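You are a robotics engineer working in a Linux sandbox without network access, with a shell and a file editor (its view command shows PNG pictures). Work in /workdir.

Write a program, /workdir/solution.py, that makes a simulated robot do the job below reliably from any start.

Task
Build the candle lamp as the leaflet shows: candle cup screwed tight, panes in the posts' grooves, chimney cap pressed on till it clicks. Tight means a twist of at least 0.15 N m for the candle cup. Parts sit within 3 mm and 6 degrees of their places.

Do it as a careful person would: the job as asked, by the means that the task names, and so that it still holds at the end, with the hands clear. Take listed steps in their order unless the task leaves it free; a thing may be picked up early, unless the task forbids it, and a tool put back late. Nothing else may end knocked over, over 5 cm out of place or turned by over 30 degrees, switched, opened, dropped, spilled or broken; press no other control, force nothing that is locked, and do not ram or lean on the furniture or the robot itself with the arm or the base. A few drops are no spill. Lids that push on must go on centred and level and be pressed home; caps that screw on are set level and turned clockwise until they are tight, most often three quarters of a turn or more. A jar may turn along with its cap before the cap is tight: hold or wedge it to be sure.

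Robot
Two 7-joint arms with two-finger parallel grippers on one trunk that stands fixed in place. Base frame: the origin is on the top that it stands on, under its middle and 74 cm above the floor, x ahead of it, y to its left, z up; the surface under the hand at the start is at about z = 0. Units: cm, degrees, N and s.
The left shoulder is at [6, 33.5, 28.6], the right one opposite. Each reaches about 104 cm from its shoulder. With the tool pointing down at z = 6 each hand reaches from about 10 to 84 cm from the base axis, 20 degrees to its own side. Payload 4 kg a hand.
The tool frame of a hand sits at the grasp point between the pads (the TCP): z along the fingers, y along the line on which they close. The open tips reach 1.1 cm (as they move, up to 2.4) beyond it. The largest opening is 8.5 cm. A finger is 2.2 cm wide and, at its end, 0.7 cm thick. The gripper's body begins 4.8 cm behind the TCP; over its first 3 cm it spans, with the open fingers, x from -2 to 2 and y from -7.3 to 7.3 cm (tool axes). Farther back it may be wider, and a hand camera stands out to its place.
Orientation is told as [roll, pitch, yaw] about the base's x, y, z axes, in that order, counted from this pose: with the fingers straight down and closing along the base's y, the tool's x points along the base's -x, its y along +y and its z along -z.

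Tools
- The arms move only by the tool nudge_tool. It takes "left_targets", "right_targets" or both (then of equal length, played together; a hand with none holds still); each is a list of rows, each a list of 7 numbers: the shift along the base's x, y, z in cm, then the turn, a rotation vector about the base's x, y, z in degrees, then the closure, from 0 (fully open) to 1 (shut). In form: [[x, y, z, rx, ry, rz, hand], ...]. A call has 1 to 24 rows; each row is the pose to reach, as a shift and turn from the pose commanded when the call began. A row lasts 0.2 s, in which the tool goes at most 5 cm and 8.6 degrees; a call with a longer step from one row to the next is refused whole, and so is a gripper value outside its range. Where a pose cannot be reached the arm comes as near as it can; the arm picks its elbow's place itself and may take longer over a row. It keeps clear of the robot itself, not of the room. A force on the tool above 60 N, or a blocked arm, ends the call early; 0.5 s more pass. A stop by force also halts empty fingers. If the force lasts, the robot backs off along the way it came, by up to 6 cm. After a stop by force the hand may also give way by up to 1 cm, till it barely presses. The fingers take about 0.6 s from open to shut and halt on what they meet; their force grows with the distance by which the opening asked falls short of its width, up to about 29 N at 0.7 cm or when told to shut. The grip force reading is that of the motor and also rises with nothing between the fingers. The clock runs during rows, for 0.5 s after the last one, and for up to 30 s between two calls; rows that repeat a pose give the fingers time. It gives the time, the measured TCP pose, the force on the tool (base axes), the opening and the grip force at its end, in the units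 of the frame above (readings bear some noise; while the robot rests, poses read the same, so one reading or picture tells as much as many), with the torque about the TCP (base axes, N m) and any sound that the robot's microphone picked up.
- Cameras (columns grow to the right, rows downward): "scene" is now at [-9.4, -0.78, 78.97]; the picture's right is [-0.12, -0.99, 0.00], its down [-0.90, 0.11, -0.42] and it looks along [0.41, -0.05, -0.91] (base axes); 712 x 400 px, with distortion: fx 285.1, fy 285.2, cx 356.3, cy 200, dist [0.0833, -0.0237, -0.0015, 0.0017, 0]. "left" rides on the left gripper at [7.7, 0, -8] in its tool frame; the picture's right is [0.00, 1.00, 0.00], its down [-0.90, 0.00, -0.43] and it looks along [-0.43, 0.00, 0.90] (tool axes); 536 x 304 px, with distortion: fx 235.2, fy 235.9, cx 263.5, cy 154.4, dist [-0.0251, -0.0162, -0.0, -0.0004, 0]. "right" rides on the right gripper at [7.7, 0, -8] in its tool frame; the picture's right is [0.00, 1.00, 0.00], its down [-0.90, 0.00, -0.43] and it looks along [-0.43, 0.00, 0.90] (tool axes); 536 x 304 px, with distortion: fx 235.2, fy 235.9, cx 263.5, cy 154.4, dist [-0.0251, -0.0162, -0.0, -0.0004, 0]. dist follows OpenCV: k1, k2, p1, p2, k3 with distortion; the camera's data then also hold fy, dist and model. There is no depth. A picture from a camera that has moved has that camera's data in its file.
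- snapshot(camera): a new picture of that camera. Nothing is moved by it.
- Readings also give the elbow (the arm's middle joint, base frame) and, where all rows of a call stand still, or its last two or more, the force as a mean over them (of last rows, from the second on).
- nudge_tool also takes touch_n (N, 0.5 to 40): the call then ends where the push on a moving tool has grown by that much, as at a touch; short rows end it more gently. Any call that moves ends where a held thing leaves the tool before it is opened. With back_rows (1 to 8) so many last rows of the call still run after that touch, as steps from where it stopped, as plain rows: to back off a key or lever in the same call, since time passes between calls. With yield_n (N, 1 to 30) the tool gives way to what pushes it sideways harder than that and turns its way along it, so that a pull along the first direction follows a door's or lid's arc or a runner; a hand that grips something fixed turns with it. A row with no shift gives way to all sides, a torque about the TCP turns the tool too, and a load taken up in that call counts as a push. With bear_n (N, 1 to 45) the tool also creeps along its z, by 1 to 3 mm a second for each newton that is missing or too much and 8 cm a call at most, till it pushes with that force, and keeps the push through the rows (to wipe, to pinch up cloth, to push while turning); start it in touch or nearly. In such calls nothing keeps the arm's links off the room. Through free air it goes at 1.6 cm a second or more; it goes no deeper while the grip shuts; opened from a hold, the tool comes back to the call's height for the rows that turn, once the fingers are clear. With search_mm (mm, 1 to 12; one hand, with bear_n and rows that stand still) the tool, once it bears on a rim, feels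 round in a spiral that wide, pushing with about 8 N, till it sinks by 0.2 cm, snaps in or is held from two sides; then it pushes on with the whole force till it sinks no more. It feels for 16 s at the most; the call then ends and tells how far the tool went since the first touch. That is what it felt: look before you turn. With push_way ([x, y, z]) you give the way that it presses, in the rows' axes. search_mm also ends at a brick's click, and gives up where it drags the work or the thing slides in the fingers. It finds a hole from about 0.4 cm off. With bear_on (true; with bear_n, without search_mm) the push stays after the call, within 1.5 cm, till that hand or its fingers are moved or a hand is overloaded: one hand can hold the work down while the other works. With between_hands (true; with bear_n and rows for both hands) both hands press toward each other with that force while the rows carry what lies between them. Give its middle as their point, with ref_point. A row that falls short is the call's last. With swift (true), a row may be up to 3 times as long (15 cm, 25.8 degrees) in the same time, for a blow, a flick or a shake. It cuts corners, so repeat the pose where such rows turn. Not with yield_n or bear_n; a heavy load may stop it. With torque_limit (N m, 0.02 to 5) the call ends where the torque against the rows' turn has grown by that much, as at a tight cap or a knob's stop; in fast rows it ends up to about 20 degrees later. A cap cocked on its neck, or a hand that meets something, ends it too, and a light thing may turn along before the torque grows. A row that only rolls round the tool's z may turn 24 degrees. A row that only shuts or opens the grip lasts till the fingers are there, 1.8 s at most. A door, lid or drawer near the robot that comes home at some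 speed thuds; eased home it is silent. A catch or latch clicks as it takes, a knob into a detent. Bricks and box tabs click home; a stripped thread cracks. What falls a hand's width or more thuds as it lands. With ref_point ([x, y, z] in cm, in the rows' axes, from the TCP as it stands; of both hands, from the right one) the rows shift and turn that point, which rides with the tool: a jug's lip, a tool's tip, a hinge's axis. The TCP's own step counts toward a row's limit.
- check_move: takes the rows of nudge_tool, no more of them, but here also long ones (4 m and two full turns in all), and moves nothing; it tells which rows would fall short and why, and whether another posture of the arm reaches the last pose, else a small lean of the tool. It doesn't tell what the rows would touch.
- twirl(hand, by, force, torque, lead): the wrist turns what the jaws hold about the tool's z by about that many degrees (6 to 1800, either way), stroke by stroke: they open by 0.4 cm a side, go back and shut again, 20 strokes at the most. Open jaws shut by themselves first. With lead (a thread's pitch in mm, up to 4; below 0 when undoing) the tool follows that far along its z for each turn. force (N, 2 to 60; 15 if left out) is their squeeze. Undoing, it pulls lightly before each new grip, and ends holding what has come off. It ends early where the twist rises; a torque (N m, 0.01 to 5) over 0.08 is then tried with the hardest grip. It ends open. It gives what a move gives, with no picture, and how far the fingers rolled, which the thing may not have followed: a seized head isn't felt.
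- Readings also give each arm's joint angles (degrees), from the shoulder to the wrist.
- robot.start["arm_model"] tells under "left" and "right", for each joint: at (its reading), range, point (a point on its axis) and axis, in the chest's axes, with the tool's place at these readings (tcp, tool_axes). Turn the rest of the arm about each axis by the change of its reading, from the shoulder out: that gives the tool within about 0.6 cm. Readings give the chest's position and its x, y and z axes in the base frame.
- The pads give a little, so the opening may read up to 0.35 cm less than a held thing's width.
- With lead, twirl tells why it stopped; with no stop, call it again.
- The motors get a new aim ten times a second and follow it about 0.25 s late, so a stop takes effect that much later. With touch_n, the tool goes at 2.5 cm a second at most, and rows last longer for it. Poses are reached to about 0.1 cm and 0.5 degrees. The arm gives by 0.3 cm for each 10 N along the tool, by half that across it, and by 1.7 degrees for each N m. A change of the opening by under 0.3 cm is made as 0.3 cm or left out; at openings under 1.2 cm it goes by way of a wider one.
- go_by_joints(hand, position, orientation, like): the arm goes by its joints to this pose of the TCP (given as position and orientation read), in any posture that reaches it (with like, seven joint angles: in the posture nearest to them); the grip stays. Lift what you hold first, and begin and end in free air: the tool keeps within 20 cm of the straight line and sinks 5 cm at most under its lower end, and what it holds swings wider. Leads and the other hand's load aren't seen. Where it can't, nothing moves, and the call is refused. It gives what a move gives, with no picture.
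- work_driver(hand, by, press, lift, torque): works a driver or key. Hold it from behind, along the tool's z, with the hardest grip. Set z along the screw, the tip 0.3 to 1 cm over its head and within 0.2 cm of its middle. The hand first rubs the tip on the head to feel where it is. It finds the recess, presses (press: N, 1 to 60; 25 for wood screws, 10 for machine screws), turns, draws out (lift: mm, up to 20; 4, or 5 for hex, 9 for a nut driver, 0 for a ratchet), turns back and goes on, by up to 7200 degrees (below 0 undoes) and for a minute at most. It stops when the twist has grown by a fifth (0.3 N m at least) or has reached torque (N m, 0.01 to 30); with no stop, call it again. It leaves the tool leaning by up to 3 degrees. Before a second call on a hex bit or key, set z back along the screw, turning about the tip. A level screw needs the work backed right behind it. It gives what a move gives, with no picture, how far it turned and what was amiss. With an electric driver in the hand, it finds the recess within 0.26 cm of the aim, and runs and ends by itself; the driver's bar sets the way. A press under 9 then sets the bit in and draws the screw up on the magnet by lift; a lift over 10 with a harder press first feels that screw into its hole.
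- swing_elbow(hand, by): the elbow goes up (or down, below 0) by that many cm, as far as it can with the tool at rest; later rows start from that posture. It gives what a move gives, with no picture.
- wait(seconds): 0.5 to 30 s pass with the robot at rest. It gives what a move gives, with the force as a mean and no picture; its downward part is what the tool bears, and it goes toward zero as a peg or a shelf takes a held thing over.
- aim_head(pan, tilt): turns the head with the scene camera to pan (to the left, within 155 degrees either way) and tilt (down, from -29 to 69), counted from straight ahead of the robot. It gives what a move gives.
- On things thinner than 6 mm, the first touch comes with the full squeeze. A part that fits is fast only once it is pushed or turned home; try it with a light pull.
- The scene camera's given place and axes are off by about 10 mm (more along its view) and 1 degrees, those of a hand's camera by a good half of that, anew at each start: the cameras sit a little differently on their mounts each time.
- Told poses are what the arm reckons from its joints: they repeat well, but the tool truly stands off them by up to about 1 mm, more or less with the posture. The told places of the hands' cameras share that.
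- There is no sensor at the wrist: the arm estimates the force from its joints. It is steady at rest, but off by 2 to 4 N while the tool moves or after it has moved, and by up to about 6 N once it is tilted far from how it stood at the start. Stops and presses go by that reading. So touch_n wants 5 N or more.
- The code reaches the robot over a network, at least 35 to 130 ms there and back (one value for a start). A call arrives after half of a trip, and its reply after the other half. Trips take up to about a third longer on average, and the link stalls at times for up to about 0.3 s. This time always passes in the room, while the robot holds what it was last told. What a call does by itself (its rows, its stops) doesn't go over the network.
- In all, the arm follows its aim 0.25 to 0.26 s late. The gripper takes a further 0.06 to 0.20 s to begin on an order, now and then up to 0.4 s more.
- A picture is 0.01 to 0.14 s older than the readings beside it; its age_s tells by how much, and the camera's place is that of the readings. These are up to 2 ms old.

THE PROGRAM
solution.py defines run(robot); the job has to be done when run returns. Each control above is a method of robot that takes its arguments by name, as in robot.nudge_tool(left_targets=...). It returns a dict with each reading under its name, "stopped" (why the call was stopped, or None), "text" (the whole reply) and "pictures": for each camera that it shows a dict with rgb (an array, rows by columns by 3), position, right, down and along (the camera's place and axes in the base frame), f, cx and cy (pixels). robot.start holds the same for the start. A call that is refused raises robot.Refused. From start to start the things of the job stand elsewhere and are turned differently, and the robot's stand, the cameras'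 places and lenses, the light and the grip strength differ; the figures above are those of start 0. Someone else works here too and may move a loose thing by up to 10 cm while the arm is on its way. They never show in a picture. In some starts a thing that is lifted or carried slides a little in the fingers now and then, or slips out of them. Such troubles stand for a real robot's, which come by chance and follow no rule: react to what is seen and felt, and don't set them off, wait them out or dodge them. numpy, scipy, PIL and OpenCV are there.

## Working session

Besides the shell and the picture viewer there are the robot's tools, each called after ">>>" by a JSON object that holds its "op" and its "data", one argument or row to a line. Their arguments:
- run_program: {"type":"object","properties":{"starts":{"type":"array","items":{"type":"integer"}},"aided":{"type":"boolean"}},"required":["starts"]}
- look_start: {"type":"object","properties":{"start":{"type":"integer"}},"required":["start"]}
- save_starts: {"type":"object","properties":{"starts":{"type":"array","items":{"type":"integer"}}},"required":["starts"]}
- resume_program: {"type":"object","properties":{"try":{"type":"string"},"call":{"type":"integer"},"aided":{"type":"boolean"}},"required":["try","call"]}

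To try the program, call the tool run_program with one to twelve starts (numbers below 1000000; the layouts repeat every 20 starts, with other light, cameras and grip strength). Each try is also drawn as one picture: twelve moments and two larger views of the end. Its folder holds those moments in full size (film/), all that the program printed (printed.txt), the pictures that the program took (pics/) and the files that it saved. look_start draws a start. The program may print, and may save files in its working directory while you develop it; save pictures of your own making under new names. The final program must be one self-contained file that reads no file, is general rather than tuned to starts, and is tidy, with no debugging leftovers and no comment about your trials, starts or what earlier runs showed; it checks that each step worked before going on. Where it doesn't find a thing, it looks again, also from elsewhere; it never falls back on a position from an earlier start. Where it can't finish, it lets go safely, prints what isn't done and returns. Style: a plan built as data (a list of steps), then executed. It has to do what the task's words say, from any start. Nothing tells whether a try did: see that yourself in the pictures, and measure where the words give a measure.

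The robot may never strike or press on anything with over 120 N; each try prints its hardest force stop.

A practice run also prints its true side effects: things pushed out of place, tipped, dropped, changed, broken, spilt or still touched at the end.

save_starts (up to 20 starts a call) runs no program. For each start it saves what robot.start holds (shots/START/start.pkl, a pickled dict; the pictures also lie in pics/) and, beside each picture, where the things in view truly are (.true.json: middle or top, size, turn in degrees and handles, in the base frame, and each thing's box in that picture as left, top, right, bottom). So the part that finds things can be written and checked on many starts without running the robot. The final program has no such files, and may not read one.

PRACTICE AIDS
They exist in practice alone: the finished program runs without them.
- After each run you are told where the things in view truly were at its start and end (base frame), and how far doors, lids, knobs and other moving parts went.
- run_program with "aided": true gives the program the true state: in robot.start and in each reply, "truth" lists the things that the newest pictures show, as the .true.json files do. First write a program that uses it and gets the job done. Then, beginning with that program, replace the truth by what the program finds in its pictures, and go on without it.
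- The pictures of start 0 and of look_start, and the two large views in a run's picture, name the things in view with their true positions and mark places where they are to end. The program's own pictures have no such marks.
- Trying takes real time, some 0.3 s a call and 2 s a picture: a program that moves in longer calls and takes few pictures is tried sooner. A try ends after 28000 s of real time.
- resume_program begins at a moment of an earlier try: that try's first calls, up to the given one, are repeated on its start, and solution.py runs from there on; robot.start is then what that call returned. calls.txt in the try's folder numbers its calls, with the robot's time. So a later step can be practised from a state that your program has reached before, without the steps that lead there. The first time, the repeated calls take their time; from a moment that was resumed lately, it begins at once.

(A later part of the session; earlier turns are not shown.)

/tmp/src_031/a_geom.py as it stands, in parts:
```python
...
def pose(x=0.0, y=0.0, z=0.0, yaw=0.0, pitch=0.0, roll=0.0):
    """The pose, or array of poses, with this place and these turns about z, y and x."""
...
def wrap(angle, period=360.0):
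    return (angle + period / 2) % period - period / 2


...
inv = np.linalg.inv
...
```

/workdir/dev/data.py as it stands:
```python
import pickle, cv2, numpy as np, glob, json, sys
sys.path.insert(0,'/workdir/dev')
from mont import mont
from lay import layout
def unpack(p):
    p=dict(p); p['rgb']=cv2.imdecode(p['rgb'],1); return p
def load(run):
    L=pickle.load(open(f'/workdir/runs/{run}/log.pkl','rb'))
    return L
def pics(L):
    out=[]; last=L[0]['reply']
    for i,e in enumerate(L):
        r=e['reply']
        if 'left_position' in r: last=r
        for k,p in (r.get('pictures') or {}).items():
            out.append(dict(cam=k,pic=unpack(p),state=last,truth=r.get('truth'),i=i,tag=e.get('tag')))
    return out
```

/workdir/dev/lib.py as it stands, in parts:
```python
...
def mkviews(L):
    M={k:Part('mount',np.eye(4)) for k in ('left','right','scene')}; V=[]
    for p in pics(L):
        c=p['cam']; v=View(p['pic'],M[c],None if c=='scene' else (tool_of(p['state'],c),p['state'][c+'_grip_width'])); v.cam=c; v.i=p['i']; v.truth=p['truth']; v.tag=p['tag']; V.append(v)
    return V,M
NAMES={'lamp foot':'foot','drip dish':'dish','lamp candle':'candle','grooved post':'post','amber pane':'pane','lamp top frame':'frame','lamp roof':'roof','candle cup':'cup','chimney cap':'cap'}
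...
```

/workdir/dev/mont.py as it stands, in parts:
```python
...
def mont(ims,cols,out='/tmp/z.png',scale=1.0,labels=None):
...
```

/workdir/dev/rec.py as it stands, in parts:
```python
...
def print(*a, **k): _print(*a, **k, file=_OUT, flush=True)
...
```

```bash
cd /workdir/dev && cat > tr.py <<'E'
"""tr.py run a b [kinds]: truth of lamp parts in the foot's frame at each picture"""
from lib import *
run=sys.argv[1]; a,b=map(int,sys.argv[2:4]); kinds=sys.argv[4:] or ['post','pane']
L=load(run); V=mkviews(L)[0]; ims=[]; lab=[]
for v in V:
    if a<=v.i<=b:
        f=[t for t in v.truth if t['name']=='lamp foot']
        if not f: continue
        f=f[0]; F=inv(pose(*f['centre'][:2],0,f['yaw'])); o=f"{v.i} {v.tag[:6]} w{v.hand[1]:.1f} foot {f['centre'][:2]} {f['yaw']} t{f['tilt']}:"
        for t in v.truth:
            if NAMES.get(t['name']) in kinds:
                c=(F@np.r_[t['centre'],1])[:3]
                if abs(c[:2]).max()<8: o+=' %s(%.1f %.1f %.1f y%d t%d)'%(NAMES[t['name']][:2],*c,wrap(t['yaw']-f['yaw']),t['tilt'])
        print(o); ims.append(cv2.resize(np.ascontiguousarray(v.rgb[0:304,140:400]),None,fx=1.5,fy=1.5,interpolation=cv2.INTER_CUBIC)); lab.append(v.i)
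mont(ims[:12],4,labels=lab)
E
python3 - <<'E'
from lib import *
for run in ('031_start70','031_start71'):
    L=load(run); last=None
    for i,e in enumerate(L):
        if e.get('tag')!=last: last=e.get('tag'); print(i,last[:7] if last else '',end='; ')
    print()
E
python3 tr.py 031_start70 215 300
```

```text
1 ; 28 drip di; 45 candle ; 61 candle ; 132 candle ; 147 post 1 ; 162 post 2 ; 179 post 3 ; 196 post 4 ; 213 pane 1 ; 233 pane 2 ; 249 pane 3 ; 268 pane 4 ; 349 top fra; 
1 ; 28 drip di; 45 candle ; 61 candle ; 123 candle ; 139 post 1 ; 158 post 2 ; 174 post 3 ; 192 post 4 ; 211 pane 1 ; 228 pane 2 ; 245 pane 3 ; 262 pane 4 ; 438 top fra; 587 roof on; 
215 pane 1 w2.5 foot [30.0, -36.8] -102.0 t0: po(4.1 -4.1 7.8 y91 t0) po(-4.1 -4.1 7.8 y0 t0) po(-4.1 4.1 7.8 y-90 t0) po(4.1 4.1 7.8 y-180 t0)
220 pane 1 w0.3 foot [30.0, -36.8] -102.0 t0: po(4.1 -4.1 7.8 y91 t0) po(-4.1 -4.1 7.8 y0 t0) po(-4.1 4.1 7.8 y-90 t0) po(4.1 4.1 7.8 y-180 t0) pa(4.0 -0.2 23.4 y-90 t0)
229 pane 1 w0.3 foot [30.0, -36.8] -102.0 t0: po(4.1 -4.8 7.8 y90 t5) po(-4.1 -4.1 7.8 y0 t0) po(-4.1 4.1 7.8 y-90 t0) po(4.1 4.7 7.8 y179 t5) pa(4.0 -0.3 8.6 y-90 t0)
232 pane 1 w1.5 foot [30.0, -36.8] -102.0 t0: po(4.2 -4.6 7.8 y90 t5) po(-4.1 -4.1 7.8 y0 t0) po(-4.1 4.1 7.8 y-90 t0) po(4.1 4.6 7.8 y179 t5) pa(4.0 -0.3 8.6 y-90 t0)
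234 pane 2 w2.5 foot [30.0, -36.8] -102.0 t0: po(4.2 -4.6 7.8 y90 t5) po(-4.1 -4.1 7.8 y0 t0) po(-4.1 4.1 7.8 y-90 t0) po(4.1 4.6 7.8 y179 t5) pa(4.0 -0.3 8.6 y-90 t0)
239 pane 2 w0.3 foot [30.0, -36.8] -102.0 t0: po(4.2 -4.6 7.8 y90 t5) po(-4.1 -4.1 7.8 y0 t0) po(-4.1 4.1 7.8 y-90 t0) po(4.1 4.6 7.8 y179 t5) pa(4.1 -0.2 8.6 y-90 t1) pa(0.1 4.0 23.5 y0 t0)
245 pane 2 w0.3 foot [30.2, -37.1] -100.0 t0: po(4.1 -4.4 7.8 y91 t3) po(-4.0 -4.2 7.8 y0 t0) po(-4.1 3.9 7.8 y-92 t1) po(4.0 5.2 7.9 y-180 t10) pa(4.0 -0.5 8.2 y-89 t3) pa(-0.2 3.7 10.7 y-2 t0)
248 pane 2 w1.5 foot [30.2, -37.1] -100.0 t0: po(4.2 -4.5 7.8 y91 t4) po(-4.0 -4.2 7.8 y0 t0) po(-4.2 4.0 7.8 y-90 t0) po(3.9 4.9 8.0 y-180 t7) pa(4.0 -0.5 8.2 y-89 t4) pa(-0.1 3.5 7.7 y-8 t0)
250 pane 3 w2.5 foot [30.2, -37.1] -100.0 t0: po(4.2 -4.5 7.8 y91 t4) po(-4.0 -4.2 7.8 y0 t0) po(-4.2 4.0 7.8 y-90 t0) po(3.9 4.9 8.0 y-180 t7) pa(4.0 -0.5 8.2 y-89 t4) pa(-0.1 3.5 7.7 y-8 t0)
255 pane 3 w0.3 foot [30.2, -37.1] -100.0 t0: po(4.2 -4.5 7.8 y91 t4) po(-4.0 -4.2 7.8 y0 t0) po(-4.2 4.0 7.8 y-90 t0) po(3.9 4.9 8.0 y-180 t7) pa(-4.2 -0.1 23.5 y91 t0) pa(4.1 -0.6 8.2 y-89 t4) pa(-0.1 3.5 7.7 y-8 t0)
264 pane 3 w0.3 foot [30.2, -37.1] -100.0 t0: po(4.2 -4.6 7.8 y91 t5) po(-4.1 -4.2 7.8 y1 t0) po(-4.2 4.0 7.8 y-90 t0) po(3.7 4.8 8.0 y-180 t7) pa(-4.2 -0.0 7.7 y90 t0) pa(4.1 -0.6 8.2 y-88 t5) pa(-0.1 3.5 7.7 y-8 t0)
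267 pane 3 w1.5 foot [30.2, -37.1] -100.0 t0: po(4.2 -4.6 7.8 y91 t5) po(-4.0 -4.2 7.8 y1 t0) po(-4.2 4.0 7.8 y-90 t0) po(3.7 4.8 8.0 y-180 t8) pa(-4.2 -0.0 7.7 y90 t0) pa(4.1 -0.6 8.2 y-88 t5) pa(-0.1 3.5 7.7 y-8 t0)
269 pane 4 w2.5 foot [30.2, -37.1] -100.0 t0: po(4.2 -4.6 7.8 y91 t5) po(-4.0 -4.2 7.8 y1 t0) po(-4.2 4.0 7.8 y-90 t0) po(3.7 4.8 8.0 y-180 t8) pa(-4.2 -0.0 7.7 y90 t0) pa(4.1 -0.6 8.2 y-88 t5) pa(-0.1 3.5 7.7 y-8 t0)
274 pane 4 w0.3 foot [30.2, -37.1] -100.0 t0: po(4.2 -4.6 7.8 y91 t5) po(-4.0 -4.2 7.8 y1 t0) po(-4.2 4.0 7.8 y-90 t0) po(3.7 4.9 8.0 y-180 t8) pa(0.1 -4.2 23.4 y1 t0) pa(-4.2 -0.0 7.7 y90 t0) pa(4.1 -0.6 8.2 y-88 t5) pa(-0.1 3.5 7.7 y-8 t0)
284 pane 4 w0.3 foot [30.0, -37.1] -101.0 t0: po(4.1 -5.3 7.9 y90 t11) po(-4.1 -4.1 7.9 y2 t1) po(-4.1 4.1 7.8 y-90 t0) po(3.8 4.7 8.1 y-180 t7) pa(0.0 -3.9 10.8 y2 t0) pa(-4.1 0.0 7.7 y90 t0) pa(4.1 -0.7 8.2 y-89 t5) pa(0.0 3.6 7.7 y-9 t0)
287 pane 4 w0.3 foot [30.0, -37.1] -101.0 t0: po(4.2 -4.8 8.0 y90 t6) po(-4.1 -4.2 7.8 y2 t0) po(-4.1 4.1 7.8 y-90 t0) po(3.7 4.9 8.1 y-180 t8) pa(0.1 -4.0 23.5 y1 t0) pa(-4.1 0.0 7.7 y90 t0) pa(4.1 -0.7 8.2 y-89 t6) pa(0.0 3.6 7.7 y-9 t0)
292 pane 4 w0.3 foot [29.9, -37.2] -102.0 t0: po(4.0 -5.5 8.0 y91 t12) po(-4.1 -4.1 7.8 y3 t1) po(-4.1 4.1 7.8 y-90 t0) po(3.6 4.8 8.1 y-180 t7) pa(0.0 -3.9 10.1 y3 t0) pa(-4.2 0.0 7.7 y90 t0) pa(4.0 -0.6 8.2 y-88 t4) pa(-0.1 3.5 7.7 y-8 t0)
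295 pane 4 w0.3 foot [29.9, -37.1] -102.0 t0: po(4.2 -4.7 8.1 y90 t6) po(-4.0 -4.1 7.8 y2 t0) po(-4.1 4.1 7.8 y-90 t0) po(3.6 5.0 8.1 y-180 t8) pa(0.0 -4.1 23.5 y1 t0) pa(-4.1 0.0 7.7 y90 t0) pa(4.0 -0.6 8.2 y-88 t5) pa(-0.0 3.6 7.7 y-8 t0)
```

View /tmp/z.png

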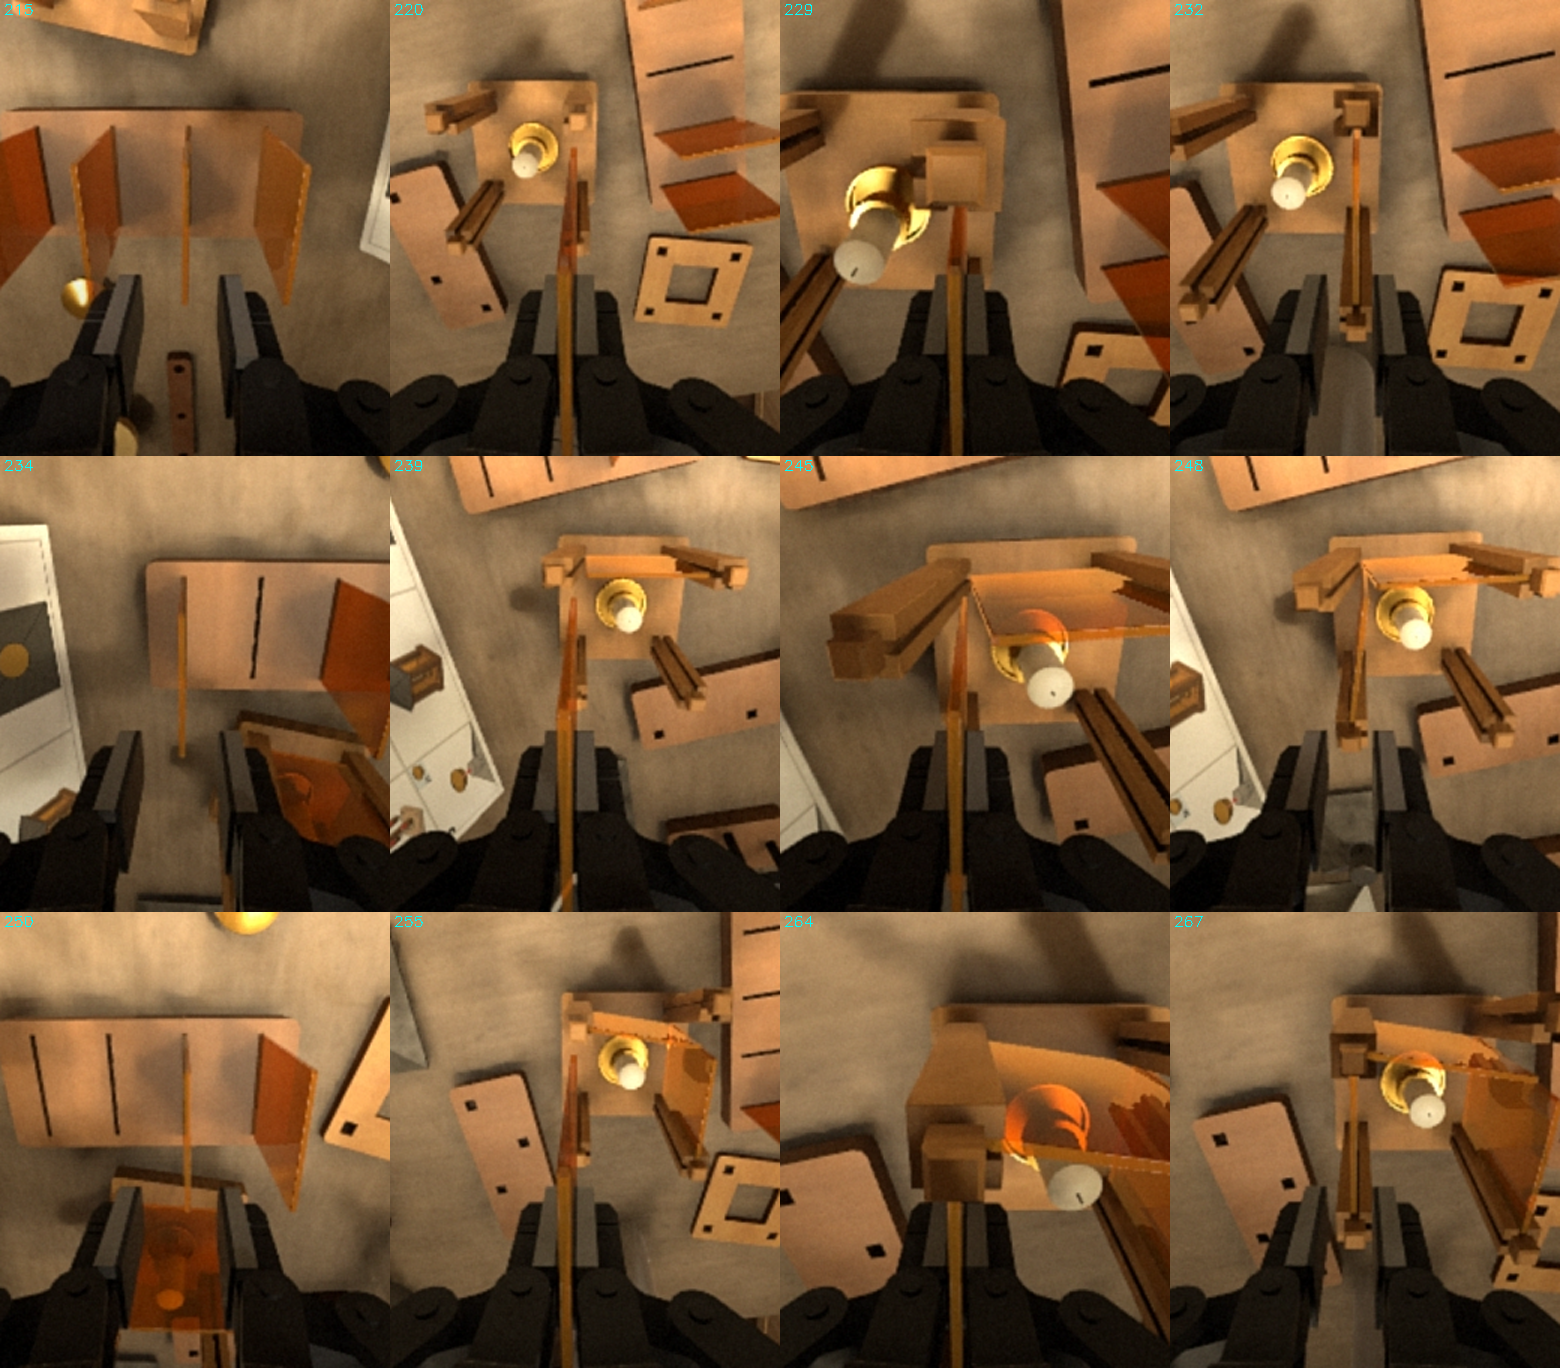

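```bash
cd /workdir/dev && python3 tr.py 031_start71 250 400 | cut -c1-260
```

```text
251 pane 3 w0.3 foot [36.1, -38.8] -10.0 t0: po(4.2 4.1 7.8 y-180 t0) po(-4.1 -4.1 7.8 y0 t0) po(4.2 -4.1 7.8 y88 t0) po(-4.1 4.1 7.8 y-90 t0) pa(0.0 -4.1 7.7 y-180 t0) pa(0.2 4.3 23.5 y0 t0) pa(4.2 0.0 7.7 y-90 t0)
258 pane 3 w0.3 foot [36.2, -38.8] -10.0 t0: po(4.1 4.1 7.8 y-180 t0) po(-4.2 -4.1 7.8 y0 t0) po(4.1 -4.2 7.8 y89 t0) po(-4.2 4.0 7.8 y-88 t0) pa(-0.1 -4.1 7.7 y-180 t0) pa(0.1 4.2 7.7 y0 t0) pa(4.1 0.0 7.7 y-91 t0)
261 pane 3 w1.5 foot [36.2, -38.8] -10.0 t0: po(4.1 4.1 7.8 y-180 t0) po(-4.2 -4.1 7.8 y0 t0) po(4.1 -4.2 7.8 y89 t0) po(-4.2 4.0 7.8 y-88 t0) pa(-0.1 -4.1 7.7 y-180 t0) pa(0.1 4.2 7.7 y0 t0) pa(4.1 0.0 7.7 y-91 t0)
263 pane 4 w2.5 foot [36.2, -38.8] -10.0 t0: po(4.1 4.1 7.8 y-180 t0) po(-4.2 -4.1 7.8 y0 t0) po(4.1 -4.2 7.8 y89 t0) po(-4.2 4.0 7.8 y-88 t0) pa(-0.1 -4.1 7.7 y-180 t0) pa(0.1 4.2 7.7 y0 t0) pa(4.1 0.0 7.7 y-91 t0)
269 pane 4 w0.3 foot [36.2, -38.8] -10.0 t0: po(4.1 4.1 7.8 y-180 t0) po(-4.2 -4.1 7.8 y0 t0) po(4.1 -4.2 7.8 y89 t0) po(-4.2 4.0 7.8 y-88 t0) pa(-0.1 -4.1 7.7 y-180 t0) pa(-4.1 0.3 23.4 y90 t0) pa(0.1 4.2 7.7 y0 t0) pa(4.1 0.0 7.7 y-91 t0)
281 pane 4 w0.3 foot [36.2, -38.8] -10.0 t0: po(4.1 4.1 7.8 y-180 t0) po(-4.2 -4.1 7.8 y0 t0) po(4.1 -4.2 7.8 y89 t0) po(-4.2 4.0 7.8 y-89 t0) pa(-0.1 -4.1 7.7 y-180 t0) pa(-4.2 0.4 23.5 y90 t2) pa(0.1 4.2 7.7 y0 t0) pa(4.1 0.0 7.7 y-91 t0)
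292 pane 4 w0.3 foot [36.2, -38.8] -10.0 t0: po(4.1 4.1 7.8 y-180 t0) po(-4.2 -4.1 7.8 y0 t0) po(4.1 -4.2 7.8 y89 t0) po(-4.2 4.0 7.8 y-89 t0) pa(-0.1 -4.1 7.7 y-180 t0) pa(-4.1 0.4 23.5 y90 t2) pa(0.1 4.2 7.7 y0 t0) pa(4.1 0.0 7.7 y-91 t0)
303 pane 4 w0.3 foot [36.2, -38.8] -10.0 t0: po(4.1 4.1 7.8 y-180 t0) po(-4.2 -4.1 7.8 y0 t0) po(4.1 -4.2 7.8 y89 t0) po(-4.1 4.1 7.8 y-90 t0) pa(-0.1 -4.1 7.7 y-180 t0) pa(-4.2 0.6 23.2 y90 t8) pa(0.1 4.1 7.7 y0 t0) pa(4.1 0.0 7.7 y-91 t0)
314 pane 4 w0.3 foot [36.2, -38.8] -10.0 t0: po(4.1 4.1 7.8 y-180 t0) po(-4.2 -4.1 7.8 y0 t0) po(4.1 -4.2 7.8 y89 t0) po(-4.1 4.1 7.8 y-90 t0) pa(-0.1 -4.1 7.7 y-180 t0) pa(-4.1 1.0 23.4 y90 t15) pa(0.1 4.1 7.7 y-1 t0) pa(4.1 0.0 7.7 y-91 t0)
326 pane 4 w0.3 foot [36.2, -38.8] -10.0 t0: po(4.1 4.1 7.8 y-180 t0) po(-4.2 -4.1 7.8 y0 t0) po(4.1 -4.2 7.8 y89 t0) po(-4.1 4.1 7.8 y-90 t0) pa(-0.1 -4.1 7.7 y-180 t0) pa(-4.2 1.0 23.5 y90 t17) pa(0.1 4.1 7.7 y-1 t0) pa(4.1 0.0 7.7 y-91 t0)
337 pane 4 w0.3 foot [36.2, -38.8] -10.0 t0: po(4.1 4.1 7.8 y-180 t0) po(-4.2 -4.1 7.8 y0 t0) po(4.1 -4.2 7.8 y89 t0) po(-4.1 4.2 7.8 y-90 t0) pa(-0.1 -4.1 7.7 y-180 t0) pa(-4.2 1.2 23.6 y90 t21) pa(0.1 4.1 7.7 y-1 t0) pa(4.1 0.0 7.7 y-91 t0)
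349 pane 4 w0.3 foot [36.2, -38.8] -10.0 t0: po(4.1 4.1 7.8 y-180 t0) po(-4.2 -4.1 7.8 y0 t0) po(4.1 -4.2 7.8 y89 t0) po(-4.1 4.2 7.8 y-90 t0) pa(-0.1 -4.1 7.7 y-180 t0) pa(0.1 4.1 7.7 y-1 t0) pa(4.1 0.0 7.7 y-91 t0)
356 pane 4 w0.3 foot [36.2, -38.8] -10.0 t0: po(4.1 4.1 7.8 y-180 t0) po(-4.2 -4.1 7.8 y0 t0) po(4.1 -4.2 7.8 y89 t0) po(-4.1 4.2 7.8 y-90 t0) pa(-0.1 -4.1 7.7 y-180 t0) pa(0.1 4.1 7.7 y-1 t0) pa(4.1 0.0 7.7 y-91 t0)
362 pane 4 w2.5 foot [36.2, -38.8] -10.0 t0: po(4.1 4.1 7.8 y-180 t0) po(-4.2 -4.1 7.8 y0 t0) po(4.1 -4.2 7.8 y89 t0) po(-4.1 4.2 7.8 y-90 t0) pa(-0.1 -4.1 7.7 y-180 t0) pa(0.1 4.1 7.7 y-1 t0) pa(4.1 0.0 7.7 y-91 t0)
368 pane 4 w0.3 foot [36.2, -38.8] -10.0 t0: po(4.1 4.1 7.8 y-180 t0) po(-4.2 -4.1 7.8 y0 t0) po(4.1 -4.2 7.8 y89 t0) po(-4.1 4.2 7.8 y-90 t0) pa(-0.1 -4.1 7.7 y-180 t0) pa(-4.2 1.2 24.4 y90 t24) pa(0.1 4.1 7.7 y-1 t0) pa(4.1 0.0 7.7 y-91 t0)
386 pane 4 w0.3 foot [36.1, -38.7] -11.0 t0: po(4.2 4.4 8.0 y-180 t3) po(-4.1 -4.2 7.8 y0 t0) po(4.2 -4.1 7.8 y89 t0) po(-4.0 4.4 8.0 y-90 t4) pa(-0.0 -4.1 7.7 y-179 t0) pa(-3.9 1.4 24.7 y91 t50) pa(0.1 4.4 7.6 y-1 t4) pa(4.2 0.1 7.7 y-90 t0)
```

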